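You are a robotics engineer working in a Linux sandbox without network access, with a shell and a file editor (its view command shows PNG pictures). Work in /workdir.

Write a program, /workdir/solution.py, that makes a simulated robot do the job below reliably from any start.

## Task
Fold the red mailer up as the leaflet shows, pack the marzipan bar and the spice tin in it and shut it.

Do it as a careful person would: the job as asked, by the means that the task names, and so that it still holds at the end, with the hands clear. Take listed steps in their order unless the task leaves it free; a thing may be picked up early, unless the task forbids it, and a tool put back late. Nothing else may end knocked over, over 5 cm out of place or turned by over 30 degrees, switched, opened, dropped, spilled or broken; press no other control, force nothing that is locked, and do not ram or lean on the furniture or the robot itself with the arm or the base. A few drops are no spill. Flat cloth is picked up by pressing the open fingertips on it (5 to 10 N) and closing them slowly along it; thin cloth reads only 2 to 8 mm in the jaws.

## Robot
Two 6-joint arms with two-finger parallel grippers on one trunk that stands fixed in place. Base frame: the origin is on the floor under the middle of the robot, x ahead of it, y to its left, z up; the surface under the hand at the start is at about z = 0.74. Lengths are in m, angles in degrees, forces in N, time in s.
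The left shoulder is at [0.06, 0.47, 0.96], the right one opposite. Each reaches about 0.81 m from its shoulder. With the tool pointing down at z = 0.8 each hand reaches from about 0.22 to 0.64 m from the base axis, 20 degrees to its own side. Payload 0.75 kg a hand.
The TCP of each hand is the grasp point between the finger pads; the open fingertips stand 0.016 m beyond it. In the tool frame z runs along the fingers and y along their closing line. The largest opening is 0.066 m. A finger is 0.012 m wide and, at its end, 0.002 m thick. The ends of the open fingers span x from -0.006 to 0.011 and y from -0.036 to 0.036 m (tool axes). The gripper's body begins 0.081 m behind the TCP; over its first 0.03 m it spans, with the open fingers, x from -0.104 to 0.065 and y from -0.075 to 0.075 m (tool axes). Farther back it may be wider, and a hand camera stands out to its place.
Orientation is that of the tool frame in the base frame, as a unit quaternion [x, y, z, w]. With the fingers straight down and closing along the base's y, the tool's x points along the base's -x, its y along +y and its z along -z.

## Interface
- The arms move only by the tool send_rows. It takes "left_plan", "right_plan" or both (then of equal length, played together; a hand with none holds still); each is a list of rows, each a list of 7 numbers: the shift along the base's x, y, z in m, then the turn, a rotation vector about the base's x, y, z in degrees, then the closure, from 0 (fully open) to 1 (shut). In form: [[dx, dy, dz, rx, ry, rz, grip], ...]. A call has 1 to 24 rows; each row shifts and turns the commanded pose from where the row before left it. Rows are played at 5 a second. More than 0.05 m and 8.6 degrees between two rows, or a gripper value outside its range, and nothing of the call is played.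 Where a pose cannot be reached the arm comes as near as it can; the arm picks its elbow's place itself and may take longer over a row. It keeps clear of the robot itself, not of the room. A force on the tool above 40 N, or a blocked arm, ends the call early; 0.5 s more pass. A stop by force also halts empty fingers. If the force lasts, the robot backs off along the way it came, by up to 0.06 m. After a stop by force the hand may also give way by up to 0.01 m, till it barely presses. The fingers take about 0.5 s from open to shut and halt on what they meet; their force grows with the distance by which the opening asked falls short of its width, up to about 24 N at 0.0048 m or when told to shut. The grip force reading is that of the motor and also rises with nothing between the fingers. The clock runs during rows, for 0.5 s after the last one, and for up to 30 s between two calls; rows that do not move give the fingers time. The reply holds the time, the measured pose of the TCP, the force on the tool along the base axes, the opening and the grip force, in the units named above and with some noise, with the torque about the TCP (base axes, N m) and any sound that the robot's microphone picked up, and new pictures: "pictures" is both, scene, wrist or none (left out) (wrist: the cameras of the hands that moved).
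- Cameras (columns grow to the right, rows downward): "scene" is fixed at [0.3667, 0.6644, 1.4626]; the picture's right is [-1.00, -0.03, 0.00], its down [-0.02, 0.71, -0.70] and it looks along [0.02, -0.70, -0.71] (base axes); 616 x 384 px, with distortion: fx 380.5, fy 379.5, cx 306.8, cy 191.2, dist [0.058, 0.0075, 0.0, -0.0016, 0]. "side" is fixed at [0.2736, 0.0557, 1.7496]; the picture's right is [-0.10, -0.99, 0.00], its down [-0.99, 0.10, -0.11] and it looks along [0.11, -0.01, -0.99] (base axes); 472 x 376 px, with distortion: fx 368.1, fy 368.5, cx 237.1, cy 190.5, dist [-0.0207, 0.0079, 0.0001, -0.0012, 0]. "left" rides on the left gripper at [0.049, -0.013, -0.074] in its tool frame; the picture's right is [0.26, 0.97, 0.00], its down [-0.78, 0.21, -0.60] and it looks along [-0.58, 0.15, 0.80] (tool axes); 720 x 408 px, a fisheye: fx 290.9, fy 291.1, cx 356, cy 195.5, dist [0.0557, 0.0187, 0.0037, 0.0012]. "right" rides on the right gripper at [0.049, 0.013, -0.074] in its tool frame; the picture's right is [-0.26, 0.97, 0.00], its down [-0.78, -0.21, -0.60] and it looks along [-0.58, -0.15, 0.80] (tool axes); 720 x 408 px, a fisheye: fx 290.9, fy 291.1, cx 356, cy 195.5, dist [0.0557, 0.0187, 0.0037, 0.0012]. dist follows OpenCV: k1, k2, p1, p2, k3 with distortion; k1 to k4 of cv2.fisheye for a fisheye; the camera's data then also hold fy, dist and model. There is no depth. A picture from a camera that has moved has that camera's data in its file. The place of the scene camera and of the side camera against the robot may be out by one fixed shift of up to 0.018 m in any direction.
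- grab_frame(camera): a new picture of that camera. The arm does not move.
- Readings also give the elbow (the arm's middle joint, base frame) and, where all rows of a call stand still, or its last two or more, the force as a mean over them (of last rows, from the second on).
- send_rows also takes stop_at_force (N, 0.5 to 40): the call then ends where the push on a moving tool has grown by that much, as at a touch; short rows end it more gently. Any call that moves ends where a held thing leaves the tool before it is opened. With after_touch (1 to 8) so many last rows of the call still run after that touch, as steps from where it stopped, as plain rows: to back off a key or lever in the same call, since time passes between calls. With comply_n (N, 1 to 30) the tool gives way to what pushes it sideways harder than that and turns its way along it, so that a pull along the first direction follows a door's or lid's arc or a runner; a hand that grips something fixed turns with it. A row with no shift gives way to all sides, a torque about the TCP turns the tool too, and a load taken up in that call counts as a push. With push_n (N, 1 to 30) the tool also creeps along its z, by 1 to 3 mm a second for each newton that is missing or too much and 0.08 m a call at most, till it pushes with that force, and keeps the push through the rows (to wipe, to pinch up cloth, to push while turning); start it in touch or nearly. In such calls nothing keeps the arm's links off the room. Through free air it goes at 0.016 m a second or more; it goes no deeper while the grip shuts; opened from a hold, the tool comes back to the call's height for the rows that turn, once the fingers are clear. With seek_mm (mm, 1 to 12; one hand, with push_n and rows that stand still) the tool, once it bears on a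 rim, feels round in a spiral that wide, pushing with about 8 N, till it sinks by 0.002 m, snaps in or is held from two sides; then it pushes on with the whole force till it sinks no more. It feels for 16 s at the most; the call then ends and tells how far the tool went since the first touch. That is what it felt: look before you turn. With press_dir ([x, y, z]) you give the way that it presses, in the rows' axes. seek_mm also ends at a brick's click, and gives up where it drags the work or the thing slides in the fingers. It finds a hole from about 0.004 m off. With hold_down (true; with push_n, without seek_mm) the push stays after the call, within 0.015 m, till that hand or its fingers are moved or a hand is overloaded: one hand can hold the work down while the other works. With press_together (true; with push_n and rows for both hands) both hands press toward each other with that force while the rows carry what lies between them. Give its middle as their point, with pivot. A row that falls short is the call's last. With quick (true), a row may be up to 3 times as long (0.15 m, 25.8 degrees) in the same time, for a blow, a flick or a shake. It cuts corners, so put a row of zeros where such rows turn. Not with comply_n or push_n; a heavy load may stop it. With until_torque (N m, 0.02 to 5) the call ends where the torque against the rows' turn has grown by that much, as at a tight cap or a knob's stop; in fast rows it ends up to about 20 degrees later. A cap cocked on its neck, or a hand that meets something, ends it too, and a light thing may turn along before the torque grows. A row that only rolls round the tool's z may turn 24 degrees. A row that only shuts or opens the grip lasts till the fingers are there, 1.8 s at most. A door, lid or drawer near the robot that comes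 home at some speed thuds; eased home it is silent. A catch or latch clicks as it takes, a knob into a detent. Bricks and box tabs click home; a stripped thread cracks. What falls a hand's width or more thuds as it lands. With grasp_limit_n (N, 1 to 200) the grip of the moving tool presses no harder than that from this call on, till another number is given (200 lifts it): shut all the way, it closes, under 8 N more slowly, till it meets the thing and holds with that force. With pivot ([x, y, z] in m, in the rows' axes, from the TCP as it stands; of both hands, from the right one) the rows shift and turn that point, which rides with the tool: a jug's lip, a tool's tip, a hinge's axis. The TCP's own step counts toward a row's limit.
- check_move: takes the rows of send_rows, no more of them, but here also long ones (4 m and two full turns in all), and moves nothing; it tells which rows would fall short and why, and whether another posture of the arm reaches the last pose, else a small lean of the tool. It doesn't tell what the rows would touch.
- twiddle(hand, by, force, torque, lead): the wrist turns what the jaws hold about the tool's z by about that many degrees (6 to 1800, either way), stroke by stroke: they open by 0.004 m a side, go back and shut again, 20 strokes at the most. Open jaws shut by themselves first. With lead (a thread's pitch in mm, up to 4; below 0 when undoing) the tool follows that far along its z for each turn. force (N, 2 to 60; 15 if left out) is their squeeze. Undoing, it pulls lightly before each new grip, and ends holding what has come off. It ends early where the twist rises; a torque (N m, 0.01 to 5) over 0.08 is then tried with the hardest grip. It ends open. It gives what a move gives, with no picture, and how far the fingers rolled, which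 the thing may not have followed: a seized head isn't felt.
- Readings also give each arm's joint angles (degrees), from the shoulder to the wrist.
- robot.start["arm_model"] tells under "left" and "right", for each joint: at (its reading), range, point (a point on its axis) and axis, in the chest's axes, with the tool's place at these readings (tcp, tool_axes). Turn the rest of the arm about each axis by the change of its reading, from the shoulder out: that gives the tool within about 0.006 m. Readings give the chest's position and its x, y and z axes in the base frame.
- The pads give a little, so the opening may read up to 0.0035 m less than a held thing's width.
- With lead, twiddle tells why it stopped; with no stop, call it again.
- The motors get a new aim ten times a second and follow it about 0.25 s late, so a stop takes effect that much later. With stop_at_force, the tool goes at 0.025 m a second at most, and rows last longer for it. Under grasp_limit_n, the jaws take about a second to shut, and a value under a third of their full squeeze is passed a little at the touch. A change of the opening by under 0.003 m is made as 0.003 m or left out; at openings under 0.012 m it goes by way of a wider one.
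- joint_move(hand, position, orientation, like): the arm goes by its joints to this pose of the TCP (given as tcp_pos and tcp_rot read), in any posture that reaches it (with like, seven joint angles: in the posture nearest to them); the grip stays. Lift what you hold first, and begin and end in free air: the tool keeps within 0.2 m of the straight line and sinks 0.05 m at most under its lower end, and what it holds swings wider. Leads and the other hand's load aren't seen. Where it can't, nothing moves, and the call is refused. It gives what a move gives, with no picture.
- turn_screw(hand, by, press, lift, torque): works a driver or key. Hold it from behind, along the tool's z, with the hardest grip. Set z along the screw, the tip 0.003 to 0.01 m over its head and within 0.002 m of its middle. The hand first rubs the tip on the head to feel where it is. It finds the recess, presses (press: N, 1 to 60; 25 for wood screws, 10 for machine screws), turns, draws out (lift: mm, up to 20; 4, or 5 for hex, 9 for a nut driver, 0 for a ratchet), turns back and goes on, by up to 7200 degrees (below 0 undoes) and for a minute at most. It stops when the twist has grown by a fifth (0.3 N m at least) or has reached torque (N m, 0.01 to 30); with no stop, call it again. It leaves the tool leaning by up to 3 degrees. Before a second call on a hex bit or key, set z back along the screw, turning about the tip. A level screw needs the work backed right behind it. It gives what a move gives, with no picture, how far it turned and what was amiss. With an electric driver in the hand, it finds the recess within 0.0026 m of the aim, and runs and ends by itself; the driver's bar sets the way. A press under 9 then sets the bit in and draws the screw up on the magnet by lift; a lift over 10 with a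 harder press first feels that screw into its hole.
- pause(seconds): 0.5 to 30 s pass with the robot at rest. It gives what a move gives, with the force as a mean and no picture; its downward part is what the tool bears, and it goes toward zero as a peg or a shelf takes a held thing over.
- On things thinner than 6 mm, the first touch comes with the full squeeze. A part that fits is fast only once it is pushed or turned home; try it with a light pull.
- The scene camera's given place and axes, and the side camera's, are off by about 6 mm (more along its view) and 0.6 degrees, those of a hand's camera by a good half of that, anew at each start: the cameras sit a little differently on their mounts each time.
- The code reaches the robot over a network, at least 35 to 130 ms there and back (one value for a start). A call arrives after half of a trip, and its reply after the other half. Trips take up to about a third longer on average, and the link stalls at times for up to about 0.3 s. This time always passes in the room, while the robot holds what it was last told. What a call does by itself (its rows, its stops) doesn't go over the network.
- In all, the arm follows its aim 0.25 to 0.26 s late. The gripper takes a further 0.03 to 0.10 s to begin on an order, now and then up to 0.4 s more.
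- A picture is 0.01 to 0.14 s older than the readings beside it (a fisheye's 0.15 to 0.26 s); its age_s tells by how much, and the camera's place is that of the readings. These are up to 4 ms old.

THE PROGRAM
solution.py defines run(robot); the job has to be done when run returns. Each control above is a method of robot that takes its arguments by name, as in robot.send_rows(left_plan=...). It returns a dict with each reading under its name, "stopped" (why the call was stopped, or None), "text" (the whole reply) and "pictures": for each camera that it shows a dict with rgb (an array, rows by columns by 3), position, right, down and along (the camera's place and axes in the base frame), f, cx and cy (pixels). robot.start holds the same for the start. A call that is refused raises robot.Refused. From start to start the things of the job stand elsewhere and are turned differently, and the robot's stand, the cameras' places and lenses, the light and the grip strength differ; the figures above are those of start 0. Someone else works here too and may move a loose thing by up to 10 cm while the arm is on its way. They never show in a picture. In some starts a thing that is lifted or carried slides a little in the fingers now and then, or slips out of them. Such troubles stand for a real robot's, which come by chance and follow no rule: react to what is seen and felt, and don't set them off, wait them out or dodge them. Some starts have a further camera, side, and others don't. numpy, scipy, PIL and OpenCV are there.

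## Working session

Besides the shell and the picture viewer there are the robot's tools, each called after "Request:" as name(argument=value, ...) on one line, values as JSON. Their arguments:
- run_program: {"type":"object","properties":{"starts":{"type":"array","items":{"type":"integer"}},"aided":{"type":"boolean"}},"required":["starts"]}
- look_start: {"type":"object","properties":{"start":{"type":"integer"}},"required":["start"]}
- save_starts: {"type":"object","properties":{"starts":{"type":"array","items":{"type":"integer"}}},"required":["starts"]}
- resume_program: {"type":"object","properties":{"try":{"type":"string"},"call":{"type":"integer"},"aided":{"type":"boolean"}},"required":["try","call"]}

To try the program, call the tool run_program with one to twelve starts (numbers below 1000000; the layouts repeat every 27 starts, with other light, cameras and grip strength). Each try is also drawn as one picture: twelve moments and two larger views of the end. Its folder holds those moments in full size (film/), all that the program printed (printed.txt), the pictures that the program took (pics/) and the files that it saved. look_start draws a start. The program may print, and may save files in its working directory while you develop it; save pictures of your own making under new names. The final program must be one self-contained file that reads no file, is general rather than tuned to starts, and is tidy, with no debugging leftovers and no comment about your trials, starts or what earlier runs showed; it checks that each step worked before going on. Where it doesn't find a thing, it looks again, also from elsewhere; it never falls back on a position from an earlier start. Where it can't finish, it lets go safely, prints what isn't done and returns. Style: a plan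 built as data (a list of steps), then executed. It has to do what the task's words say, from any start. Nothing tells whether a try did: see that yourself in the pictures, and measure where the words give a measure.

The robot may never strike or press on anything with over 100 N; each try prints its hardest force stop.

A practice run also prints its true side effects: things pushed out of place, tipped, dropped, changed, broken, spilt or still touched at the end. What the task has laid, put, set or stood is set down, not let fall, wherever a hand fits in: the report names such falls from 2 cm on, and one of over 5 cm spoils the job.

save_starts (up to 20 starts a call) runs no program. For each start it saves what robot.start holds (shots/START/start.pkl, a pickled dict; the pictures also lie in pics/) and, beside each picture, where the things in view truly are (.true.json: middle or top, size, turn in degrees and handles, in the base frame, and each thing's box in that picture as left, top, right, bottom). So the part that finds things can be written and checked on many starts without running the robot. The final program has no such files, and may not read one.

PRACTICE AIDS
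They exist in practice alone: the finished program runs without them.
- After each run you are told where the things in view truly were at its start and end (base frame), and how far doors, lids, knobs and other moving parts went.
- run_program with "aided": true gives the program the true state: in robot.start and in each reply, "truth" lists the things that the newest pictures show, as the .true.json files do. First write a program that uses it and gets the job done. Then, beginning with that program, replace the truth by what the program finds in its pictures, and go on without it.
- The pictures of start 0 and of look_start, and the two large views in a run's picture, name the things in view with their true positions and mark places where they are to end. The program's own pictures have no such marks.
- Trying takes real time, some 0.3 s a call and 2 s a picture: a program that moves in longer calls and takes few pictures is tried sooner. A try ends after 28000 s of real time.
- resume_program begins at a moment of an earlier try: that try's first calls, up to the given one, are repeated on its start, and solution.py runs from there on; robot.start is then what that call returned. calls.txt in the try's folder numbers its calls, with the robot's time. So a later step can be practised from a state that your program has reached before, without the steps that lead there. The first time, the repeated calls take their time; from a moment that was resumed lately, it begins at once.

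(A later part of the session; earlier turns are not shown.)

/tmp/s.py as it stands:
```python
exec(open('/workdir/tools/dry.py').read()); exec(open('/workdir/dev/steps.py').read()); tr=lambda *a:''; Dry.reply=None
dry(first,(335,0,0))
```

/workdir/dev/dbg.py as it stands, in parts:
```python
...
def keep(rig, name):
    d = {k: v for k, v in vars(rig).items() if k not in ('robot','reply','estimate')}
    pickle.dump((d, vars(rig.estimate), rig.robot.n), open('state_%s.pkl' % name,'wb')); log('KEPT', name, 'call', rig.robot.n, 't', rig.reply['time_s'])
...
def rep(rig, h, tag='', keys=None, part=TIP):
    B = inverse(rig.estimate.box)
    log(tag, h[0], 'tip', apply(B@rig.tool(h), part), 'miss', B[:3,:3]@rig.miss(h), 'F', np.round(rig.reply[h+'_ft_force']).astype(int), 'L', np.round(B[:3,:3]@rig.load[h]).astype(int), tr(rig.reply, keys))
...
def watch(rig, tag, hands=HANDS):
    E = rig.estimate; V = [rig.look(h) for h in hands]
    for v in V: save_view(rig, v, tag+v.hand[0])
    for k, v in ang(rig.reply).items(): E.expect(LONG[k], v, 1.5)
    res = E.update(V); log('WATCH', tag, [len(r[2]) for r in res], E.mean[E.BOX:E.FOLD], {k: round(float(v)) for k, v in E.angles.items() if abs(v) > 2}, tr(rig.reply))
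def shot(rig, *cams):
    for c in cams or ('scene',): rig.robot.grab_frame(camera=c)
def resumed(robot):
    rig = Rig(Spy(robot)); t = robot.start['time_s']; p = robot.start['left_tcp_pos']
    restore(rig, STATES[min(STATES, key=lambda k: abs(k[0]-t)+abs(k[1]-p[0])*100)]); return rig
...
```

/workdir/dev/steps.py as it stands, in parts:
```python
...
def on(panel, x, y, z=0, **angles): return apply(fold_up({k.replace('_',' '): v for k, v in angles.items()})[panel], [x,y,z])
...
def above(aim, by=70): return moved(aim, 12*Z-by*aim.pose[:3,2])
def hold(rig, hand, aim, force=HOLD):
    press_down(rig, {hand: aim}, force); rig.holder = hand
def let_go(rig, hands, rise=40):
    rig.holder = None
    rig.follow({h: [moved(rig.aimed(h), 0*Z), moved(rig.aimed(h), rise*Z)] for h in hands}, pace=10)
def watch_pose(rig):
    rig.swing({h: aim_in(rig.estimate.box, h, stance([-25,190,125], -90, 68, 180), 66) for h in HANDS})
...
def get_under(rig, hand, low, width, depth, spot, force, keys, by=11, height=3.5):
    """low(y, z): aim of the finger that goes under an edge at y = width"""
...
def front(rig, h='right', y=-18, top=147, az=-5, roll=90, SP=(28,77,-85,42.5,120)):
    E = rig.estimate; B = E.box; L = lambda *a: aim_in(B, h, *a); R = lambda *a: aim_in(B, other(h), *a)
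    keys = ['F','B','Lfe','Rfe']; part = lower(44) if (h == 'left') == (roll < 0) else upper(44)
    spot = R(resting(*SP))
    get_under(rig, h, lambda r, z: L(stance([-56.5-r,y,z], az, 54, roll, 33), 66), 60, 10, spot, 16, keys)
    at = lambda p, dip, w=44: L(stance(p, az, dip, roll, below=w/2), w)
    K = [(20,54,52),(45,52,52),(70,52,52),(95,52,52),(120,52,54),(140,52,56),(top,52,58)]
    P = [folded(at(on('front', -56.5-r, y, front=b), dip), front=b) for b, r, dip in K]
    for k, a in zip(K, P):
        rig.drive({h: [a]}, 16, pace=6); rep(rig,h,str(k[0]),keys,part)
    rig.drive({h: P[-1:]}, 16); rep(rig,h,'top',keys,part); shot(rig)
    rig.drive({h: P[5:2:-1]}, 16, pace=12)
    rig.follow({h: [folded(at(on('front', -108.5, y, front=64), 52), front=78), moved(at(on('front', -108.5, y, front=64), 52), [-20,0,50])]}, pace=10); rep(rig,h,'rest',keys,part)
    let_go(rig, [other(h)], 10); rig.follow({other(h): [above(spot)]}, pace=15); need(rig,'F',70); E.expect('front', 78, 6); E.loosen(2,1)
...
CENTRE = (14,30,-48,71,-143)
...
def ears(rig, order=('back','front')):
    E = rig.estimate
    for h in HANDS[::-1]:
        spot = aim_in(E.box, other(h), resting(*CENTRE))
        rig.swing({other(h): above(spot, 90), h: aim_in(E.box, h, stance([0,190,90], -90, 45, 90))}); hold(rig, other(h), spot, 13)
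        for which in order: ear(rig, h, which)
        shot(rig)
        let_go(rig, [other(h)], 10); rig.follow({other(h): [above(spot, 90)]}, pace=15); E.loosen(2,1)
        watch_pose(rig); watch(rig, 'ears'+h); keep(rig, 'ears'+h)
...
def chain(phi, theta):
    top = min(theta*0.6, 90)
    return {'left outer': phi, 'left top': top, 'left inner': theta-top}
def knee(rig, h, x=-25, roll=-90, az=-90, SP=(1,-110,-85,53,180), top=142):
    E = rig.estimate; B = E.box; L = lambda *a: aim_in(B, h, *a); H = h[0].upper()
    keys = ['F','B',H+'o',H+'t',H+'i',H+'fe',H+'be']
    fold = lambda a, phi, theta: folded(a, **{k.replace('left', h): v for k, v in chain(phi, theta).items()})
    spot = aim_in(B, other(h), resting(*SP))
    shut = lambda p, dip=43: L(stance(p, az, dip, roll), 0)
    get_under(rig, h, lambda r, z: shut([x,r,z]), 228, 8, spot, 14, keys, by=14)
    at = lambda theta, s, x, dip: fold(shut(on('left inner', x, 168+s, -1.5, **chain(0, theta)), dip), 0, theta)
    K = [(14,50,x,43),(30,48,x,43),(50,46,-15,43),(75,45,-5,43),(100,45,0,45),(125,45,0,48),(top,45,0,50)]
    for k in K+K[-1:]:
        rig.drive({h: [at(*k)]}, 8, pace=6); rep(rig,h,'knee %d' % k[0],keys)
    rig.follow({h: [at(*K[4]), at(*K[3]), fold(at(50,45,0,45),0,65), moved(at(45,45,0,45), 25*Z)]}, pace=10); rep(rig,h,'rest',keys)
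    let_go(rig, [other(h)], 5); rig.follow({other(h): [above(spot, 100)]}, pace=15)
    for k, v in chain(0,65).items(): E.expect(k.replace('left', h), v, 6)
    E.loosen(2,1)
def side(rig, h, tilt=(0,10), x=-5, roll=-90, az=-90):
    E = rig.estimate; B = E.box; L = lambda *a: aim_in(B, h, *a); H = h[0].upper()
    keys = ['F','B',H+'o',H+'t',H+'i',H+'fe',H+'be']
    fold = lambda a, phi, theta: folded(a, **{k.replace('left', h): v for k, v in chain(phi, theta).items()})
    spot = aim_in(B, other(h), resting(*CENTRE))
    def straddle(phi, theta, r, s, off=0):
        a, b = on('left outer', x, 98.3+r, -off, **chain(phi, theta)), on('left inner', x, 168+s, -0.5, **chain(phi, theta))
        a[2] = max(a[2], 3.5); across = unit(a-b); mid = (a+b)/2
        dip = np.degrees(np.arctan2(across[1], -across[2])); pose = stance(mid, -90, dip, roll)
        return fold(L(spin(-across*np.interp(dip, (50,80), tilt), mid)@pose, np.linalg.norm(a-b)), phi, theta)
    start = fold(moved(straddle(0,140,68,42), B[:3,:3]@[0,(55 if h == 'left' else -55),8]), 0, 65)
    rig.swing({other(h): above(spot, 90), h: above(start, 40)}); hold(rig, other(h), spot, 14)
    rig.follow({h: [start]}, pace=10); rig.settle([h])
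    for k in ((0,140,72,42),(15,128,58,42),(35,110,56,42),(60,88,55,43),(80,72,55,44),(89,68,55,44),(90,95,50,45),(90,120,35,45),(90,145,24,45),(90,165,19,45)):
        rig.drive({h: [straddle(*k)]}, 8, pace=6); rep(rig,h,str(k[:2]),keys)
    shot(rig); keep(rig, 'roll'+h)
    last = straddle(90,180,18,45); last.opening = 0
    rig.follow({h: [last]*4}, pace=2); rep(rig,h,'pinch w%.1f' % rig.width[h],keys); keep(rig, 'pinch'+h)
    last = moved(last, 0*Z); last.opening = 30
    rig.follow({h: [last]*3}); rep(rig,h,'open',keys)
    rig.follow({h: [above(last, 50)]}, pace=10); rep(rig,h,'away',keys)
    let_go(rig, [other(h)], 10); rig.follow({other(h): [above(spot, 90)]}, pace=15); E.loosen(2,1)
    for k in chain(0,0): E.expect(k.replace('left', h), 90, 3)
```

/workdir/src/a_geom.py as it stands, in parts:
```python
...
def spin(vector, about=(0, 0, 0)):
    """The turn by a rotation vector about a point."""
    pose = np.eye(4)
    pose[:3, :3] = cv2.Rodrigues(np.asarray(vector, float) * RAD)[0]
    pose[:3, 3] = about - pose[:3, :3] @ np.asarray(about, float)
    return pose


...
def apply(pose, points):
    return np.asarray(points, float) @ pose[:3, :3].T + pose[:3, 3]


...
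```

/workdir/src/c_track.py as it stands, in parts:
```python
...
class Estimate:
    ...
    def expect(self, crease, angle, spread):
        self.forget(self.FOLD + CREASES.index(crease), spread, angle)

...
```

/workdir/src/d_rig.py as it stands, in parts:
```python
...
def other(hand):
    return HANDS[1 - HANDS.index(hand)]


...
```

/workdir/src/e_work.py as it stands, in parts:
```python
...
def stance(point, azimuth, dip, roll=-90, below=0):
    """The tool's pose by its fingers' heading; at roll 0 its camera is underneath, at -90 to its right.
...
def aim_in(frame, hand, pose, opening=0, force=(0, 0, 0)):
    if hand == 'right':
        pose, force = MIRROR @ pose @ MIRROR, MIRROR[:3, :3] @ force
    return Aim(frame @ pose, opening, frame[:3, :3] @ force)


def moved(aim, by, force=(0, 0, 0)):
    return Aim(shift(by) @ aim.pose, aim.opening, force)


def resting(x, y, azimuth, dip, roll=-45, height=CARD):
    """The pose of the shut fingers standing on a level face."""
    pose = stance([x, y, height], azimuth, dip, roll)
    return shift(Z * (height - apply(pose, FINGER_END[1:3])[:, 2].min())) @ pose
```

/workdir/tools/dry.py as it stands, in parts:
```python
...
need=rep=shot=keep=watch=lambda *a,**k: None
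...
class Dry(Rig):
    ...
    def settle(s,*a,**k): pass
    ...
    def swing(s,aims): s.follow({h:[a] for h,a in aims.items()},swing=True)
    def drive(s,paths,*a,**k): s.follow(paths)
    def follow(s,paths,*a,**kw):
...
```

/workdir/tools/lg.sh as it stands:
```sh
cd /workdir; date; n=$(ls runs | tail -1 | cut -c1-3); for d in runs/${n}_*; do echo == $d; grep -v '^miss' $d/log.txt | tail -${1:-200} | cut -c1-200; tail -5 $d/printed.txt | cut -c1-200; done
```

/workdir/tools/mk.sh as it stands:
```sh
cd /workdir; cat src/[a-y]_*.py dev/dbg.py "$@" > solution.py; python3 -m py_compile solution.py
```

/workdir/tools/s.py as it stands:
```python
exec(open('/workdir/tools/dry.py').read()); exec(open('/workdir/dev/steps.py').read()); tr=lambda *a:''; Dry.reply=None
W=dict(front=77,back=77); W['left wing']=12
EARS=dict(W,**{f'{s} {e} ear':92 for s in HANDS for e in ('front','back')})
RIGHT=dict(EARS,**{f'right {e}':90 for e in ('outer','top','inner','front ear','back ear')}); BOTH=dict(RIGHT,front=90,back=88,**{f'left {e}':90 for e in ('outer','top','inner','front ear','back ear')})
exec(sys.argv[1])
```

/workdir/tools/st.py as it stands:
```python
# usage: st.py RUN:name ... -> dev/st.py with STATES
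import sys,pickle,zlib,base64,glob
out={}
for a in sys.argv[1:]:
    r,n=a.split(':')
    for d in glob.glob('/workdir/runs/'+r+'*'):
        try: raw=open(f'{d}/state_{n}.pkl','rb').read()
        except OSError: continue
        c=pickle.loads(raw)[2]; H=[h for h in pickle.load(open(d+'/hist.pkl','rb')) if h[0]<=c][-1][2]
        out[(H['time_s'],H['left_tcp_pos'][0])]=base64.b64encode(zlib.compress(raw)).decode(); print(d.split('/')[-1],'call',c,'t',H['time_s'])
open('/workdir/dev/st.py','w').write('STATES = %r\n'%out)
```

```bash
cd /workdir && bash tools/lg.sh
```

```text
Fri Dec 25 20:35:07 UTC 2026
== runs/031_start5
tipped r tip [-24.6 -235.5 4.5] miss [0.4 0.5 -0.0] F [-7 -2 5] L [0 0 0] (430,1,757 y5 t15) B=62.2 Ro=0.1 Rt=0.5 Ri=-0.0 Rfe=91.7 Rbe=88.8
in r tip [-25.8 -220.2 3.0] miss [-0.8 -0.2 -0.5] F [-6 -3 6] L [0 0 0] (431,5,757 y4 t15) B=62.2 Ro=0.2 Rt=0.5 Ri=-0.0 Rfe=91.6 Rbe=88.7
rested r tip [-24.7 -220.0 2.5] miss [0.3 0.0 -1.0] F [-4 -1 3] L [0 0 0] (431,6,757 y5 t15) F=63.5 B=62.2 Ro=0.3 Rt=0.5 Ri=-0.0 Rfe=91.6 Rbe=88.7
held r tip [-24.3 -220.4 2.2] miss [0.7 -0.4 -1.3] F [-2 -2 3] L [0 0 0] (431,5,742 y5 t0) F=64.1 B=62.3 Ro=0.1 Rt=7.8 Ri=7.0 Rfe=77.1 Rbe=88.7
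knee 14 r tip [-24.6 -219.7 10.1] miss [0.4 -2.6 -1.5] F [11 0 -9] L [0 1 1] (431,5,742 y5 t0) F=64.1 B=62.3 Ro=0.0 Rt=10.1 Ri=9.2 Rfe=77.1 Rbe=88.7
knee 30 r tip [-24.5 -213.6 23.6] miss [0.5 -2.9 -1.3] F [8 -1 -9] L [0 2 1] (431,5,742 y5 t0) F=64.1 B=62.3 Ro=0.1 Rt=17.6 Ri=14.3 Rfe=77.1 Rbe=88.7
knee 50 r tip [-13.0 -199.9 39.2] miss [2.0 -1.0 1.1] F [-1 -4 -6] L [-1 2 0] (431,5,742 y5 t0) F=64.1 B=62.3 Ro=0.1 Rt=34.7 Ri=14.7 Rfe=77.1 Rbe=88.7
knee 75 r tip [-5.9 -179.7 47.5] miss [-0.9 0.8 -1.3] F [-10 -4 4] L [-1 1 1] (431,5,742 y5 t0) F=64.1 B=62.3 Ro=0.1 Rt=55.5 Ri=12.9 Rfe=77.1 Rbe=88.7
knee 100 r tip [1.0 -159.2 53.3] miss [1.0 0.5 1.2] F [0 -1 -7] L [-1 0 1] (431,5,742 y5 t0) F=64.1 B=62.3 Ro=0.0 Rt=79.3 Ri=12.2 Rfe=77.1 Rbe=88.7
knee 125 r tip [1.0 -140.4 45.9] miss [1.0 -0.8 -0.5] F [-9 -6 5] L [-2 0 2] (431,5,742 y5 t0) F=64.1 B=62.3 Ro=0.0 Rt=102.3 Ri=12.1 Rfe=77.1 Rbe=88.7
knee 142 r tip [0.9 -128.1 38.8] miss [0.9 0.1 0.8] F [-7 -6 4] L [-2 -1 2] (431,5,742 y5 t0) F=64.1 B=62.3 Ro=0.0 Rt=119.2 Ri=11.9 Rfe=77.1 Rbe=88.7
knee 142 r tip [0.4 -127.9 38.3] miss [0.4 0.3 0.2] F [2 0 4] L [-3 -1 2] (431,5,742 y5 t0) F=64.1 B=62.3 Ro=0.0 Rt=120.0 Ri=11.7 Rfe=77.1 Rbe=88.7
rest r tip [1.7 -199.8 58.0] miss [1.7 1.4 -1.2] F [10 4 -9] L [0 0 0] (431,6,742 y5 t0) F=64.1 B=62.3 Ro=0.0 Rt=62.4 Ri=3.0 Rfe=77.1 Rbe=88.7
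KEPT kneeright call 252 t 408.6
(0, 140) r tip [-3.9 -153.1 19.8] miss [1.1 -2.4 -0.2] F [-7 -6 5] L [0 2 0] (431,6,741 y5 t0) F=64.1 B=62.3 Ro=5.4 Rt=118.9 Ri=8.0 Rfe=77.1 Rbe=88.7
(15, 128) r tip [-6.0 -141.4 31.5] miss [-1.0 -0.8 -1.6] F [2 0 4] L [0 2 0] (431,6,741 y5 t0) F=64.1 B=62.3 Ro=6.6 Rt=114.6 Ri=7.0 Rfe=77.1 Rbe=88.7
(35, 110) r tip [-3.5 -131.0 50.6] miss [1.5 -0.9 -0.4] F [11 3 -9] L [-2 1 1] (431,6,741 y5 t0) F=64.1 B=62.3 Ro=6.6 Rt=106.8 Ri=6.1 Rfe=77.1 Rbe=88.7
(60, 88) r tip [-5.8 -108.5 67.8] miss [-0.8 0.9 0.3] F [1 -2 -7] L [-2 0 1] (431,6,741 y5 t0) F=64.1 B=62.3 Ro=8.8 Rt=115.3 Ri=7.7 Rfe=77.1 Rbe=88.7
(80, 72) r tip [-5.5 -86.8 73.2] miss [-0.5 1.6 -0.2] F [0 -1 -6] L [-2 -1 1] (431,6,741 y5 t0) F=64.1 B=62.3 Ro=7.8 Rt=123.1 Ri=8.6 Rfe=78.7 Rbe=88.7
(89, 68) r tip [-8.8 -73.9 71.6] miss [-3.8 4.1 -0.8] F [1 0 -6] L [-2 -3 2] (431,6,741 y5 t0) F=64.1 B=62.3 Ro=0.0 Rt=75.2 Ri=2.0 Rfe=80.6 Rbe=88.7
(90, 95) r tip [-6.8 -72.6 58.4] miss [-1.8 1.1 -0.3] F [-10 -8 2] L [-2 -2 2] (431,6,741 y5 t0) F=64.1 B=62.3 Ro=0.0 Rt=68.9 Ri=2.0 Rfe=80.6 Rbe=88.7
(90, 120) r tip [-4.4 -77.5 40.5] miss [0.6 -1.6 -0.5] F [-9 -8 2] L [-2 -2 2] (431,6,741 y5 t0) F=64.1 B=62.3 Ro=0.0 Rt=68.9 Ri=2.0 Rfe=80.6 Rbe=88.7
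(90, 145) r tip [-4.6 -82.4 27.3] miss [0.4 -0.4 0.2] F [-9 -8 3] L [-2 -2 2] (431,6,741 y5 t0) F=65.2 B=62.3 Ro=0.0 Rt=68.9 Ri=2.0 Rfe=79.5 Rbe=88.7
(90, 165) r tip [-5.6 -89.5 20.9] miss [-0.6 -0.6 -0.0] F [-8 -9 2] L [-1 -1 2] (431,6,741 y5 t0) F=65.2 B=62.3 Ro=0.0 Rt=68.9 Ri=2.0 Rfe=85.3 Rbe=88.7
KEPT rollright call 274 t 436.7
pinch w2.0 r tip [-4.9 -91.2 19.5] miss [0.1 3.5 0.1] F [-8 -8 4] L [0 0 0] (431,6,741 y5 t0) F=65.2 B=62.3 Ro=0.0 Rt=68.9 Ri=2.0 Rfe=87.7 Rbe=88.7
KEPT pinchright call 275 t 438.6
open r tip [-5.4 -93.9 18.8] miss [-0.4 0.8 -0.6] F [10 11 -6] L [0 0 0] (431,6,741 y5 t0) F=65.2 B=62.4 Ro=0.0 Rt=68.9 Ri=2.0 Rfe=87.7 Rbe=88.7
away r tip [-11.2 -92.3 79.8] miss [2.5 2.4 -0.8] F [1 1 -8] L [0 0 0] (431,6,741 y5 t0) F=65.2 B=62.4 Ro=0.0 Rt=68.9 Ri=2.0 Rfe=87.7 Rbe=88.7
WATCH right [76, 60] [430.8 3.2 740.0 -0.0 0.0 4.6] {'front': 66, 'back': 63, 'left front ear': 89, 'left back ear': 90, 'left wing': 14, 'right front ear': 88, 'right back ear': 89, 'right top': 69, 
KEPT right call 282 t 448.5
```

```bash
cd /workdir && python3 - <<'P'
s=open('dev/steps.py').read()
s=s.replace("top = min(theta*0.6, 90)","top = np.interp(theta, (0,20,45,135,150,180), (0,11,33,122,115,90))")
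old=s[s.index("    start = fold(moved(straddle(0,140"):s.index("        rig.drive({h: [straddle(*k)]}")]
new='''    shut = lambda phi, r, push=0, z=10: fold(L(stance(on('left outer', x, 98.3+r, z, **chain(phi, 0)), az, 43, roll), 0, apply(spin(X*phi), [0,-push,0])), phi, 65+3*push)
    rig.swing({other(h): above(spot, 90), h: above(shut(0,90), 40)}); hold(rig, other(h), spot, 14)
    rig.follow({h: [shut(0,80)]}, pace=10); rig.settle([h])
    rig.follow({h: [shut(0,67,5)]*2}, pace=3); rep(rig,h,'seat',keys)
    for phi in (8,20,35,52):
        rig.drive({h: [shut(phi,66,5)]}, 6, pace=5, rows=4); rep(rig,h,'lift %d' % phi,keys)
    start = fold(moved(straddle(20,120,55,42), B[:3,:3]@[0,(50 if h == 'left' else -50),0]), 20, 65)
    rig.follow({h: [shut(25,67,3), shut(20,85), start, start]}, pace=10); rep(rig,h,'off',keys)
    for k in ((20,120,55,42),(38,108,55,42),(60,88,55,43),(80,72,55,44),(89,68,55,44),(90,95,50,45),(90,120,35,45),(90,145,24,45),(90,165,19,45)):
'''
s=s.replace(old,new)
open('dev/steps.py','w').write(s)
P
python3 tools/s.py "
A=dict(EARS,front=63,back=63)
r=dry(side,(431,5,5),A,h='right')
"
cat > dev/x4.py <<'P'
def run(robot):
    rig = resumed(robot)
    side(rig, 'right'); watch_pose(rig); watch(rig, 'right'); keep(rig, 'right')
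P
python3 tools/st.py 031:kneeright; bash tools/mk.sh dev/st.py dev/steps.py dev/x4.py; tail -3 runs/031_start5/calls.txt | cut -c1-200; sed -n 250,254p runs/031_start5/calls.txt | cut -c1-150
```

```text
hands:/ -10..1 26/90/107/13-35
r:fing/Rou -1..0 28/90/102/62-32/90/90/90
r:fing/Rfrea 0..0 29/90/90/90-32/90/90/90
r:fing/Rto -1..-1 29/90/90/90-32/90/90/90
r:fing/Rin -1..-1 29/90/90/90-32/90/90/90
031_start5 call 252 t 408.6
280 448.5 s send_rows
281 448.6 s grab_frame
282 448.7 s grab_frame
250 406.4 s send_rows
251 408.6 s send_rows
252 408.7 s grab_frame
253 410.3 s send_rows
254 414.5 s send_rows
```

```bash
cd /workdir && python3 tools/s.py "
A=dict(EARS,front=63,back=63)
sc=[]
for box in ((431,5,5),(412,0,0),(405,-5,-4)):
  for h in HANDS:
    r=Dry(box,A,True); side(r,h); sc+=[(r.moments[i],h) for i in (24,26,28)]
def f(p):
    return [(m[0],dict(m[1],front=f),{h:m[2][h],other(h):aim_in(m[0],other(h),resting(*p))},other(h)) for (m,h),f in zip(sc[1::2],(63,80,90)*3)]
worst(f(CENTRE))
b=best(f,[(-20,30),(25,65),(-95,-20),(50,80),(-200,180)],start=CENTRE,n=160)
worst(f(b))
"
```

```text
/ -9@3; fing-/Lbaea 10@1; base-/Lbaea 10@1; fing+/Rbaea 10@0; base+/Rbaea 10@0; rail/front 11@2; rail/front 12@0
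[4, 25, -86, 69, -200] -1.7 5.5 (3, ('hands', '', ''))
/ 6@3; base-/Lfrea 10@4; fing-/Lfrea 10@8; fing-/Lbaea 11@7; fing+/Rbaea 11@6; base+/Rbaea 12@6; base-/Lbaea 12@7
```

```bash
cd /workdir && sed -i 's/^def side(rig, h, tilt=(0,10), x=-5, roll=-90, az=-90):/def side(rig, h, tilt=(0,10), x=-5, roll=-90, az=-90, SP=(4,25,-86,68,165)):/' dev/steps.py && python3 - <<'P'
s=open('/workdir/dev/steps.py').read()
i=s.index('def side(')
s=s[:i]+s[i:].replace('resting(*CENTRE)','resting(*SP)')
open('/workdir/dev/steps.py','w').write(s)
P
python3 tools/s.py "
A=dict(EARS,front=63,back=63)
r=dry(side,(431,5,5),A,h='right')
"; bash tools/mk.sh dev/st.py dev/steps.py dev/x4.py
```

```text
r:fing/Rou -1..0 28/90/102/62-32/90/90/90
r:fing/Rfrea 0..0 29/90/90/90-32/90/90/90
r:fing/Rto -1..-1 29/90/90/90-32/90/90/90
r:fing/Rin -1..-1 29/90/90/90-32/90/90/90
```

Request:
resume_program(try="031_start5", call=252, aided=true)

```text
start 5: the program ran to its end; ended at 457 s after 36 calls; force stops 0; side effects: none; picture: runs/032_start5/film.png
truly, at the start (base frame, m): red mailer middle [0.318, -0.026, 0.741], turned -97.0 degrees; marzipan bar middle [0.429, 0.366, 0.749], turned -18.0 degrees; red mailer inside top [0.322, -0.026, 0.743], turned -97.0 degrees; spice tin middle [0.493, -0.297, 0.749], turned 163.0 degrees; red mailer left wall top middle [0.337, 0.138, 0.741], turned to 0.0 degrees (shut 90.0, open 0.0); red mailer left outer wall middle [0.333, 0.103, 0.741], turned to -0.0 degrees (shut 90.0, open 0.0); red mailer left inner wall middle [0.341, 0.172, 0.741], turned to 0.0 degrees (shut 90.0, open 0.0); red mailer left front ear middle [0.246, 0.104, 0.741], turned to -0.0 degrees (shut 90.0, open 0.0); red mailer left back ear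 middle [0.418, 0.083, 0.741], turned to 0.0 degrees (shut 90.0, open 0.0); red mailer front wall middle [0.231, -0.015, 0.741], turned to 0.0 degrees (shut 90.0, open 0.0); red mailer back wall middle [0.405, -0.036, 0.741], turned to -0.0 degrees (shut 90.0, open 0.0); red mailer left lid wing middle [0.504, 0.063, 0.741], turned to 0.0 degrees (shut 90.0, open 0.0); red mailer right outer wall middle [0.302, -0.155, 0.741], turned to -0.0 degrees (shut 90.0, open 0.0); red mailer right wall top middle [0.298, -0.189, 0.741], turned to 0.0 degrees (shut 90.0, open 0.0); red mailer right inner wall middle [0.294, -0.223, 0.741], turned to 0.0 degrees (shut 90.0, open 0.0); red mailer right back ear middle [0.389, -0.155, 0.741], turned to 0.0 degrees (shut 90.0, open 0.0)
truly, at the end (base frame, m): red mailer middle [0.432, 0.005, 0.741], turned -85.0 degrees; marzipan bar middle [0.429, 0.366, 0.749], turned -18.0 degrees; red mailer inside top [0.436, 0.005, 0.743], turned -85.0 degrees; spice tin middle [0.492, -0.275, 0.749], turned 163.0 degrees; red mailer right inner wall middle [0.446, -0.168, 0.777], turned to 2.0 degrees (shut 90.0, open 0.0); red mailer right wall top middle [0.445, -0.157, 0.745], turned to 68.6 degrees (shut 90.0, open 0.0); red mailer left inner wall middle [0.415, 0.203, 0.742], turned to -0.0 degrees (shut 90.0, open 0.0); red mailer right front ear middle [0.393, -0.094, 0.78], turned to 87.7 degrees (shut 90.0, open 0.0); red mailer left front ear middle [0.377, 0.096, 0.78], turned to 88.8 degrees (shut 90.0, open 0.0); red mailer left wall top middle [0.418, 0.169, 0.742], turned to 0.3 degrees (shut 90.0, open 0.0); red mailer right outer wall middle [0.443, -0.125, 0.742], turned to 0.0 degrees (shut 90.0, open 0.0); red mailer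 left outer wall middle [0.421, 0.135, 0.742], turned to 0.1 degrees (shut 90.0, open 0.0); red mailer right back ear middle [0.488, -0.086, 0.78], turned to 88.7 degrees (shut 90.0, open 0.0); red mailer left back ear middle [0.472, 0.104, 0.78], turned to 90.1 degrees (shut 90.0, open 0.0); red mailer left lid wing middle [0.529, 0.123, 0.849], turned to 14.2 degrees (shut 90.0, open 0.0); red mailer right lid wing middle [0.552, -0.096, 0.846], turned to 0.2 degrees (shut 90.0, open 0.0)
truly, parts that move: red mailer left wall top turns from 90 (shut) to 0 (open) degrees: 0 at the start, 0 to 0.3 on the way, 0.3 at the end; red mailer left outer wall turns from 90 (shut) to 0 (open) degrees: -0 at the start, -0 to 0.2 on the way, 0.1 at the end; red mailer left inner wall turns from 90 (shut) to 0 (open) degrees: 0 at the start, 0 to 0 on the way, -0 at the end; red mailer left front ear turns from 90 (shut) to 0 (open) degrees: -0 at the start, -0 to 89 on the way, 88.8 at the end; red mailer left back ear turns from 90 (shut) to 0 (open) degrees: 0 at the start, 0 to 90.2 on the way, 90.1 at the end; red mailer front wall turns from 90 (shut) to 0 (open) degrees: 0 at the start, 0 to 64.1 on the way, 64.1 at the end; red mailer back wall turns from 90 (shut) to 0 (open) degrees: -0 at the start, -0 to 62.4 on the way, 62.4 at the end; red mailer left lid wing turns from 90 (shut) to 0 (open) degrees: 0 at the start, 0 to 14.3 on the way, 14.2 at the end
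```

```bash
cd /workdir && bash tools/lg.sh
```

```text
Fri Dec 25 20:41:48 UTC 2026
== runs/032_start5
seat r tip [-4.9 -161.5 13.5] miss [0.1 3.8 3.5] F [-8 -9 12] L [0 0 0] (432,5,741 y5 t0) F=64.1 B=62.4 Ro=1.6 Rt=77.1 Ri=3.1 Rfe=77.1 Rbe=88.7
lift 8 r tip [-9.9 -158.5 16.7] miss [-4.9 4.0 -2.4] F [12 -1 -9] L [3 0 -1] (432,5,741 y5 t0) F=64.1 B=62.4 Ro=7.8 Rt=82.8 Ri=3.1 Rfe=77.1 Rbe=88.7
lift 20 r tip [-7.6 -155.5 27.0] miss [-2.6 1.9 -5.0] F [9 -1 -8] L [4 0 1] (432,5,741 y5 t0) F=64.1 B=62.4 Ro=4.1 Rt=92.8 Ri=4.4 Rfe=77.1 Rbe=88.7
lift 35 r tip [-4.2 -142.3 44.4] miss [0.8 5.1 -1.9] F [1 -2 -7] L [3 0 0] (432,5,741 y5 t0) F=64.1 B=62.4 Ro=6.1 Rt=103.7 Ri=6.4 Rfe=77.1 Rbe=88.7
lift 52 r tip [-4.4 -130.9 52.6] miss [0.6 1.2 -6.1] F [1 -2 -7] L [3 1 1] (432,5,741 y5 t0) F=64.1 B=62.4 Ro=8.8 Rt=109.0 Ri=7.2 Rfe=77.1 Rbe=88.7
off r tip [-8.6 -183.8 33.2] miss [-3.6 2.6 -4.7] F [3 0 3] L [0 0 0] (432,5,741 y5 t0) F=64.1 B=62.4 Ro=2.5 Rt=72.9 Ri=4.1 Rfe=77.1 Rbe=88.7
(20, 120) r tip [-3.7 -139.9 36.6] miss [1.3 -3.4 -1.2] F [-8 -7 5] L [1 0 3] (432,5,741 y5 t0) F=64.1 B=62.4 Ro=7.2 Rt=111.8 Ri=6.9 Rfe=77.1 Rbe=88.7
(38, 108) r tip [-1.8 -126.5 52.6] miss [3.2 -0.4 0.5] F [0 -3 -7] L [-1 -1 4] (432,5,741 y5 t0) F=64.1 B=62.4 Ro=9.8 Rt=110.9 Ri=6.5 Rfe=77.1 Rbe=88.7
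(60, 88) r tip [-4.8 -107.3 67.1] miss [0.2 1.0 0.4] F [2 0 -7] L [-3 -3 4] (432,5,741 y5 t0) F=64.1 B=62.4 Ro=8.0 Rt=115.9 Ri=7.9 Rfe=77.1 Rbe=88.7
(80, 72) r tip [-6.1 -87.1 71.6] miss [-1.1 0.6 -1.1] F [-9 -8 4] L [-2 -3 4] (432,5,741 y5 t0) F=64.1 B=62.4 Ro=7.1 Rt=123.6 Ri=8.6 Rfe=78.9 Rbe=88.7
(89, 68) r tip [-7.6 -74.1 71.7] miss [-2.6 3.3 -0.1] F [0 1 -6] L [-2 -4 5] (432,5,741 y5 t0) F=64.1 B=62.4 Ro=0.0 Rt=71.7 Ri=2.0 Rfe=80.5 Rbe=88.7
(90, 95) r tip [-6.7 -73.6 55.7] miss [-1.7 -0.4 -1.6] F [-8 -9 2] L [-2 -4 6] (432,5,741 y5 t0) F=64.1 B=62.4 Ro=0.0 Rt=68.6 Ri=2.0 Rfe=80.5 Rbe=88.7
(90, 120) r tip [-6.1 -76.7 39.2] miss [-1.1 -0.8 0.2] F [-7 -8 2] L [-1 -3 5] (432,5,741 y5 t0) F=64.1 B=62.4 Ro=0.0 Rt=68.6 Ri=2.0 Rfe=80.5 Rbe=88.7
(90, 145) r tip [-5.5 -82.6 24.9] miss [-0.5 -0.2 -0.6] F [-9 -10 2] L [-1 -3 5] (432,5,741 y5 t0) F=64.1 B=62.4 Ro=0.0 Rt=68.6 Ri=2.0 Rfe=84.5 Rbe=88.7
(90, 165) r tip [-6.4 -89.2 20.0] miss [-1.4 -0.2 -0.2] F [1 1 4] L [0 -2 4] (432,5,741 y5 t0) F=64.1 B=62.4 Ro=0.0 Rt=68.6 Ri=2.0 Rfe=86.2 Rbe=88.7
KEPT rollright call 280 t 445.2
pinch w2.0 r tip [-8.2 -91.6 16.3] miss [-3.2 3.1 -3.1] F [12 12 0] L [0 0 0] (432,5,741 y5 t0) F=64.1 B=62.4 Ro=0.0 Rt=68.6 Ri=2.0 Rfe=87.7 Rbe=88.7
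KEPT pinchright call 281 t 447.1
open r tip [-9.3 -92.9 15.1] miss [-4.3 1.8 -4.3] F [10 11 -5] L [0 0 0] (432,5,741 y5 t0) F=64.1 B=62.4 Ro=0.0 Rt=68.6 Ri=2.0 Rfe=87.7 Rbe=88.7
away r tip [-15.3 -89.1 77.5] miss [-1.6 5.6 -3.2] F [4 4 -7] L [0 0 0] (432,5,741 y5 t0) F=64.1 B=62.4 Ro=0.0 Rt=68.6 Ri=2.0 Rfe=87.7 Rbe=88.7
WATCH right [78, 60] [431.1 3.4 740.0 -0.0 0.0 4.6] {'front': 66, 'back': 63, 'left front ear': 89, 'left back ear': 90, 'left wing': 14, 'right front ear': 88, 'right back ear': 89, 'right top': 69, 
KEPT right call 288 t 457.2
```

```bash
cd /workdir && python3 - <<'P'
s=open('dev/steps.py').read()
old=s[s.index("    get_under(rig, h, lambda r, z: shut([x,r,z]), 228, 8"):s.index("    for k in K+K[-1:]:")]
new='''    near = aim_in(B, other(h), resting(SP[0], -84, *SP[2:]))
    get_under(rig, h, lambda r, z: shut([x,r,z]), 228, 8, near, 14, keys, by=14)
    at = lambda theta, s, x, dip, phi=0: fold(shut(on('left inner', x, 168+s, -1.5, **chain(phi, theta)), dip), phi, theta)
    for k in ((10,50,x,43,3),(25,48,x,43,12),(36,46,-15,43,27),(44,45,-10,43,42)):
        rig.drive({h: [at(*k)]}, 8, pace=7); rep(rig,h,'set %d' % k[4],keys)
    rig.follow({h: [at(30,46,-12,43,28), at(18,46,-15,43,15)]}, pace=10); rep(rig,h,'back',keys)
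    let_go(rig, [other(h)], 12); rig.follow({other(h): [moved(spot, 14*Z)]}, pace=8); hold(rig, other(h), spot, 15); rep(rig,h,'held',keys)
    K = [(50,46,-15,43),(62,45,-10,43),(80,45,-5,43),(100,45,0,45),(125,45,0,48),(top,45,0,50)]
'''
s=s.replace(old,new)
s=s.replace("[at(*K[4]), at(*K[3]), fold(at(50,45,0,45),0,65), moved(at(45,45,0,45), 25*Z)]","[at(*K[3]), at(*K[2]), fold(at(50,45,0,45),0,65), moved(at(45,45,0,45), 25*Z)]")
s=s.replace("for k, v in chain(0,65).items()","for k, v in chain(15,65).items()")
old=s[s.index("    shut = lambda phi, r, push=0"):s.index("        rig.drive({h: [straddle(*k)]}")]
new='''    start = fold(moved(straddle(8,130,56,42), B[:3,:3]@[0,(55 if h == 'left' else -55),0]), 15, 65)
    rig.swing({other(h): above(spot, 90), h: above(start, 40)}); hold(rig, other(h), spot, 14)
    rig.follow({h: [start]}, pace=10); rig.settle([h])
    for k in ((7,132,55,42),(20,120,54,42),(38,108,54,42),(60,88,55,43),(80,72,55,44),(89,68,55,44),(90,95,50,45),(90,120,35,45),(90,145,24,45),(90,165,19,45)):
'''
s=s.replace(old,new)
open('dev/steps.py','w').write(s)
P
python3 tools/s.py "
A=dict(EARS,front=63,back=63)
r=dry(knee,(431,5,5),A,h='right'); print()
r=dry(side,(431,5,5),A,h='right')
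"
cat > dev/x4.py <<'P'
def run(robot):
    rig = resumed(robot); rig.estimate.expect('front', 63, 3); rig.estimate.expect('back', 63, 3)
    knee(rig, 'right'); shot(rig); keep(rig, 'kneeright'); need(rig,'Ro',8); side(rig, 'right'); watch_pose(rig); watch(rig, 'right'); keep(rig, 'right')
P
python3 tools/st.py 030:earsleft; bash tools/mk.sh dev/st.py dev/steps.py dev/x4.py
```

```text
l:fing/lid -1..-1 4-7
l:fing/tuck -1..-1 5-6
l:base/tuck 1..1 5-6
l:d405/Lfrea 0..3 11-24
l:rail/front 5..5 13-24 29-45
r:fing/Rin -1..0 18/3/6/4-20/27/25/11 22/28/20/10-35/0/50/12
l:shoulder 75..75 29-46

r:fing/Rto -1..-0 11/20/107/13 20/90/90/90-23/90/90/90
r:fing/Rou -1..0 19/90/102/62-23/90/90/90
r:fing/Rfrea 0..0 20/90/90/90-23/90/90/90
r:fing/Rin -1..-1 20/90/90/90-23/90/90/90
030_start5 call 229 t 366.9
```

```bash
cd /workdir && sed -i 's/resting(SP\[0\], -84, \*SP\[2:\])/resting(SP[0], -87, SP[2], 57, SP[4])/' dev/steps.py; python3 tools/s.py "
A=dict(EARS,front=63,back=63)
r=dry(knee,(431,5,5),A,h='right')"; bash tools/mk.sh dev/st.py dev/steps.py dev/x4.py
```

```text
l:fing/lid -1..-1 4-7
l:fing/tuck -1..-1 5-6
l:base/tuck 1..1 5-6
r:fing/Rin -1..0 18/3/6/4-20/27/25/11 22/28/20/10-35/0/50/12
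l:rail/front 5..5 29-45
l:shoulder 75..75 29-46
```

Request:
resume_program(try="030_start5", call=229, aided=true)

```text
start 5: the program crashed; ended at 420 s after 31 calls; force stops 0; side effects: none; picture: runs/033_start5/film.png
truly, at the start (base frame, m): red mailer middle [0.318, -0.026, 0.741], turned -97.0 degrees; marzipan bar middle [0.429, 0.366, 0.749], turned -18.0 degrees; red mailer inside top [0.322, -0.026, 0.743], turned -97.0 degrees; spice tin middle [0.493, -0.297, 0.749], turned 163.0 degrees; red mailer left wall top middle [0.337, 0.138, 0.741], turned to 0.0 degrees (shut 90.0, open 0.0); red mailer left outer wall middle [0.333, 0.103, 0.741], turned to -0.0 degrees (shut 90.0, open 0.0); red mailer left inner wall middle [0.341, 0.172, 0.741], turned to 0.0 degrees (shut 90.0, open 0.0); red mailer left front ear middle [0.246, 0.104, 0.741], turned to -0.0 degrees (shut 90.0, open 0.0); red mailer left back ear middle [0.418, 0.083, 0.741], turned to 0.0 degrees (shut 90.0, open 0.0); red mailer front wall middle [0.231, -0.015, 0.741], turned to 0.0 degrees (shut 90.0, open 0.0); red mailer back wall middle [0.405, -0.036, 0.741], turned to -0.0 degrees (shut 90.0, open 0.0); red mailer left lid wing middle [0.504, 0.063, 0.741], turned to 0.0 degrees (shut 90.0, open 0.0); red mailer right outer wall middle [0.302, -0.155, 0.741], turned to -0.0 degrees (shut 90.0, open 0.0); red mailer right wall top middle [0.298, -0.189, 0.741], turned to 0.0 degrees (shut 90.0, open 0.0); red mailer right inner wall middle [0.294, -0.223, 0.741], turned to 0.0 degrees (shut 90.0, open 0.0); red mailer right back ear middle [0.389, -0.155, 0.741], turned to 0.0 degrees (shut 90.0, open 0.0)
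truly, at the end (base frame, m): red mailer middle [0.431, 0.006, 0.741], turned -87.0 degrees; marzipan bar middle [0.429, 0.366, 0.749], turned -18.0 degrees; red mailer inside top [0.435, 0.006, 0.743], turned -87.0 degrees; spice tin middle [0.493, -0.297, 0.749], turned 163.0 degrees; red mailer right inner wall middle [0.439, -0.165, 0.785], turned to 6.0 degrees (shut 90.0, open 0.0); red mailer right wall top middle [0.438, -0.156, 0.752], turned to 63.1 degrees (shut 90.0, open 0.0); red mailer right front ear middle [0.388, -0.091, 0.78], turned to 90.8 degrees (shut 90.0, open 0.0); red mailer right back ear middle [0.483, -0.088, 0.78], turned to 88.6 degrees (shut 90.0, open 0.0); red mailer front wall middle [0.361, 0.002, 0.77], turned to 64.4 degrees (shut 90.0, open 0.0); red mailer right outer wall middle [0.437, -0.124, 0.745], turned to 6.2 degrees (shut 90.0, open 0.0); red mailer back wall middle [0.501, 0.009, 0.77], turned to 63.0 degrees (shut 90.0, open 0.0); red mailer lid middle [0.541, 0.011, 0.846], turned to -0.2 degrees (shut 90.0, open 0.0); red mailer right lid wing middle [0.546, -0.099, 0.847], turned to 0.2 degrees (shut 90.0, open 0.0); red mailer left front ear middle [0.379, 0.099, 0.78], turned to 87.2 degrees (shut 90.0, open 0.0); red mailer left back ear middle [0.474, 0.103, 0.78], turned to 90.1 degrees (shut 90.0, open 0.0); red mailer tuck flap middle [0.579, 0.013, 0.92], turned to -0.2 degrees (shut 90.0, open 0.0)
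truly, parts that move: red mailer left wall top turns from 90 (shut) to 0 (open) degrees: 0 at the start, 0 to 0.3 on the way, 0.3 at the end; red mailer left outer wall turns from 90 (shut) to 0 (open) degrees: -0 at the start, -0 to 0.2 on the way, 0 at the end; red mailer left inner wall turns from 90 (shut) to 0 (open) degrees: 0 at the start, 0 to 0 on the way, -0 at the end; red mailer left front ear turns from 90 (shut) to 0 (open) degrees: -0 at the start, -0 to 89 on the way, 87.2 at the end; red mailer left back ear turns from 90 (shut) to 0 (open) degrees: 0 at the start, 0 to 90.2 on the way, 90.1 at the end; red mailer front wall turns from 90 (shut) to 0 (open) degrees: 0 at the start, 0 to 64.7 on the way, 64.4 at the end; red mailer back wall turns from 90 (shut) to 0 (open) degrees: -0 at the start, -0 to 63 on the way, 63 at the end; red mailer left lid wing turns from 90 (shut) to 0 (open) degrees: 0 at the start, 0 to 14.3 on the way, 14.3 at the end
ABORT Ro=6.2
```

```bash
cd /workdir && bash tools/lg.sh
```

```text
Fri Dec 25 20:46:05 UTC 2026
== runs/033_start5
tipped r tip [-24.7 -235.5 5.2] miss [0.3 0.5 0.7] F [-9 -1 5] L [0 0 0] (430,1,757 y5 t15) B=62.2 Ro=0.1 Rt=0.5 Ri=-0.0 Rfe=91.7 Rbe=88.8
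in r tip [-25.9 -220.7 3.6] miss [-0.9 -0.7 0.1] F [-6 -3 5] L [0 0 0] (431,5,756 y4 t15) B=62.2 Ro=0.2 Rt=0.5 Ri=-0.0 Rfe=91.6 Rbe=88.7
rested r tip [-24.8 -220.0 3.2] miss [0.2 0.0 -0.3] F [-4 -2 4] L [0 0 0] (432,6,756 y5 t15) F=63.5 B=62.2 Ro=0.2 Rt=0.5 Ri=-0.0 Rfe=91.6 Rbe=88.7
held r tip [-24.1 -220.4 3.0] miss [0.9 -0.4 -0.5] F [-4 -2 3] L [0 0 0] (431,6,741 y5 t0) F=64.2 B=62.2 Ro=5.0 Rt=2.8 Ri=2.4 Rfe=91.6 Rbe=88.7
set 3 r tip [-24.4 -219.5 11.8] miss [0.6 -2.3 -2.3] F [9 0 -10] L [-1 0 2] (431,6,741 y5 t0) F=64.2 B=62.2 Ro=7.0 Rt=4.1 Ri=3.7 Rfe=91.6 Rbe=88.7
set 12 r tip [-24.1 -207.1 44.7] miss [0.9 -1.2 0.5] F [5 0 -9] L [0 2 1] (431,6,741 y5 t0) F=64.2 B=62.2 Ro=15.1 Rt=11.4 Ri=10.5 Rfe=91.6 Rbe=88.7
set 27 r tip [-16.6 -178.8 74.6] miss [-1.6 3.2 -0.3] F [1 -1 -8] L [-2 -1 2] (431,5,741 y5 t0) F=64.2 B=62.2 Ro=17.9 Rt=33.7 Ri=17.0 Rfe=91.5 Rbe=88.6
set 42 r tip [-8.8 -153.1 95.0] miss [1.2 -0.1 0.4] F [1 -1 -7] L [-1 -1 2] (430,5,741 y5 t0) F=64.2 B=62.2 Ro=32.6 Rt=40.5 Ri=15.1 Rfe=91.5 Rbe=88.6
back r tip [-12.3 -206.2 42.6] miss [2.7 -0.8 -0.5] F [4 0 3] L [0 0 0] (431,5,741 y4 t0) F=64.2 B=62.3 Ro=11.6 Rt=20.6 Ri=7.1 Rfe=91.5 Rbe=88.6
held r tip [-13.7 -206.7 41.2] miss [1.3 -1.3 -2.0] F [2 0 3] L [0 0 0] (432,4,742 y3 t0) F=64.2 B=62.8 Ro=4.5 Rt=27.6 Ri=9.7 Rfe=91.2 Rbe=88.6
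knee 50 r tip [-12.7 -202.8 37.5] miss [2.3 -4.5 -1.4] F [-8 -5 6] L [0 1 1] (432,4,742 y3 t0) F=64.6 B=62.8 Ro=0.4 Rt=33.0 Ri=12.6 Rfe=91.2 Rbe=88.6
knee 62 r tip [-9.3 -188.7 44.3] miss [0.7 0.6 -0.5] F [-2 -3 -7] L [-1 0 2] (432,4,742 y3 t0) F=64.6 B=62.8 Ro=0.6 Rt=42.8 Ri=17.0 Rfe=91.2 Rbe=88.6
knee 80 r tip [-5.4 -175.0 51.3] miss [-0.4 -0.5 -0.1] F [0 -2 -8] L [-1 1 1] (432,4,743 y3 t1) F=64.3 B=62.8 Ro=5.9 Rt=51.7 Ri=16.9 Rfe=91.4 Rbe=88.6
knee 100 r tip [0.1 -156.1 53.7] miss [0.1 0.5 0.8] F [-9 -5 4] L [-1 1 1] (432,4,743 y3 t1) F=64.3 B=62.8 Ro=5.6 Rt=75.7 Ri=16.9 Rfe=91.1 Rbe=88.6
knee 125 r tip [0.4 -135.2 45.6] miss [0.4 0.1 -0.6] F [-8 -7 4] L [-2 0 2] (432,4,743 y3 t1) F=64.4 B=62.8 Ro=3.6 Rt=104.6 Ri=16.1 Rfe=91.0 Rbe=88.6
knee 142 r tip [0.2 -124.5 37.5] miss [0.2 -0.1 0.2] F [-8 -6 5] L [-2 0 1] (432,4,743 y3 t1) F=64.5 B=62.8 Ro=2.7 Rt=121.2 Ri=15.4 Rfe=91.0 Rbe=88.6
knee 142 r tip [0.0 -123.8 37.1] miss [0.0 0.6 -0.1] F [-8 -7 4] L [-2 0 2] (432,4,743 y3 t1) F=64.5 B=62.8 Ro=2.4 Rt=122.4 Ri=15.3 Rfe=91.0 Rbe=88.6
rest r tip [0.5 -199.6 57.6] miss [0.5 1.2 -2.2] F [7 3 -9] L [0 0 0] (432,4,743 y3 t1) F=64.7 B=62.8 Ro=0.7 Rt=63.2 Ri=6.1 Rfe=90.8 Rbe=88.6
KEPT kneeright call 260 t 419.8
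ABORT Ro=6.2
```

```bash
cd /workdir && python3 - <<'P'
s=open('dev/steps.py').read()
s=s.replace("a[2] = max(a[2], 3.5)","a[2] = max(a[2], 3)").replace("straddle(8,130,56,42)","straddle(3,134,56,42)").replace("((7,132,55,42),(20,120,54,42)","((3,134,57,42),(8,130,54,42),(20,120,54,42)")
open('dev/steps.py','w').write(s)
P
cat > dev/x4.py <<'P'
def run(robot):
    rig = resumed(robot)
    side(rig, 'right'); watch_pose(rig); watch(rig, 'right'); keep(rig, 'right')
P
python3 tools/st.py 033:kneeright; bash tools/mk.sh dev/st.py dev/steps.py dev/x4.py
```

```text
033_start5 call 260 t 419.8
```

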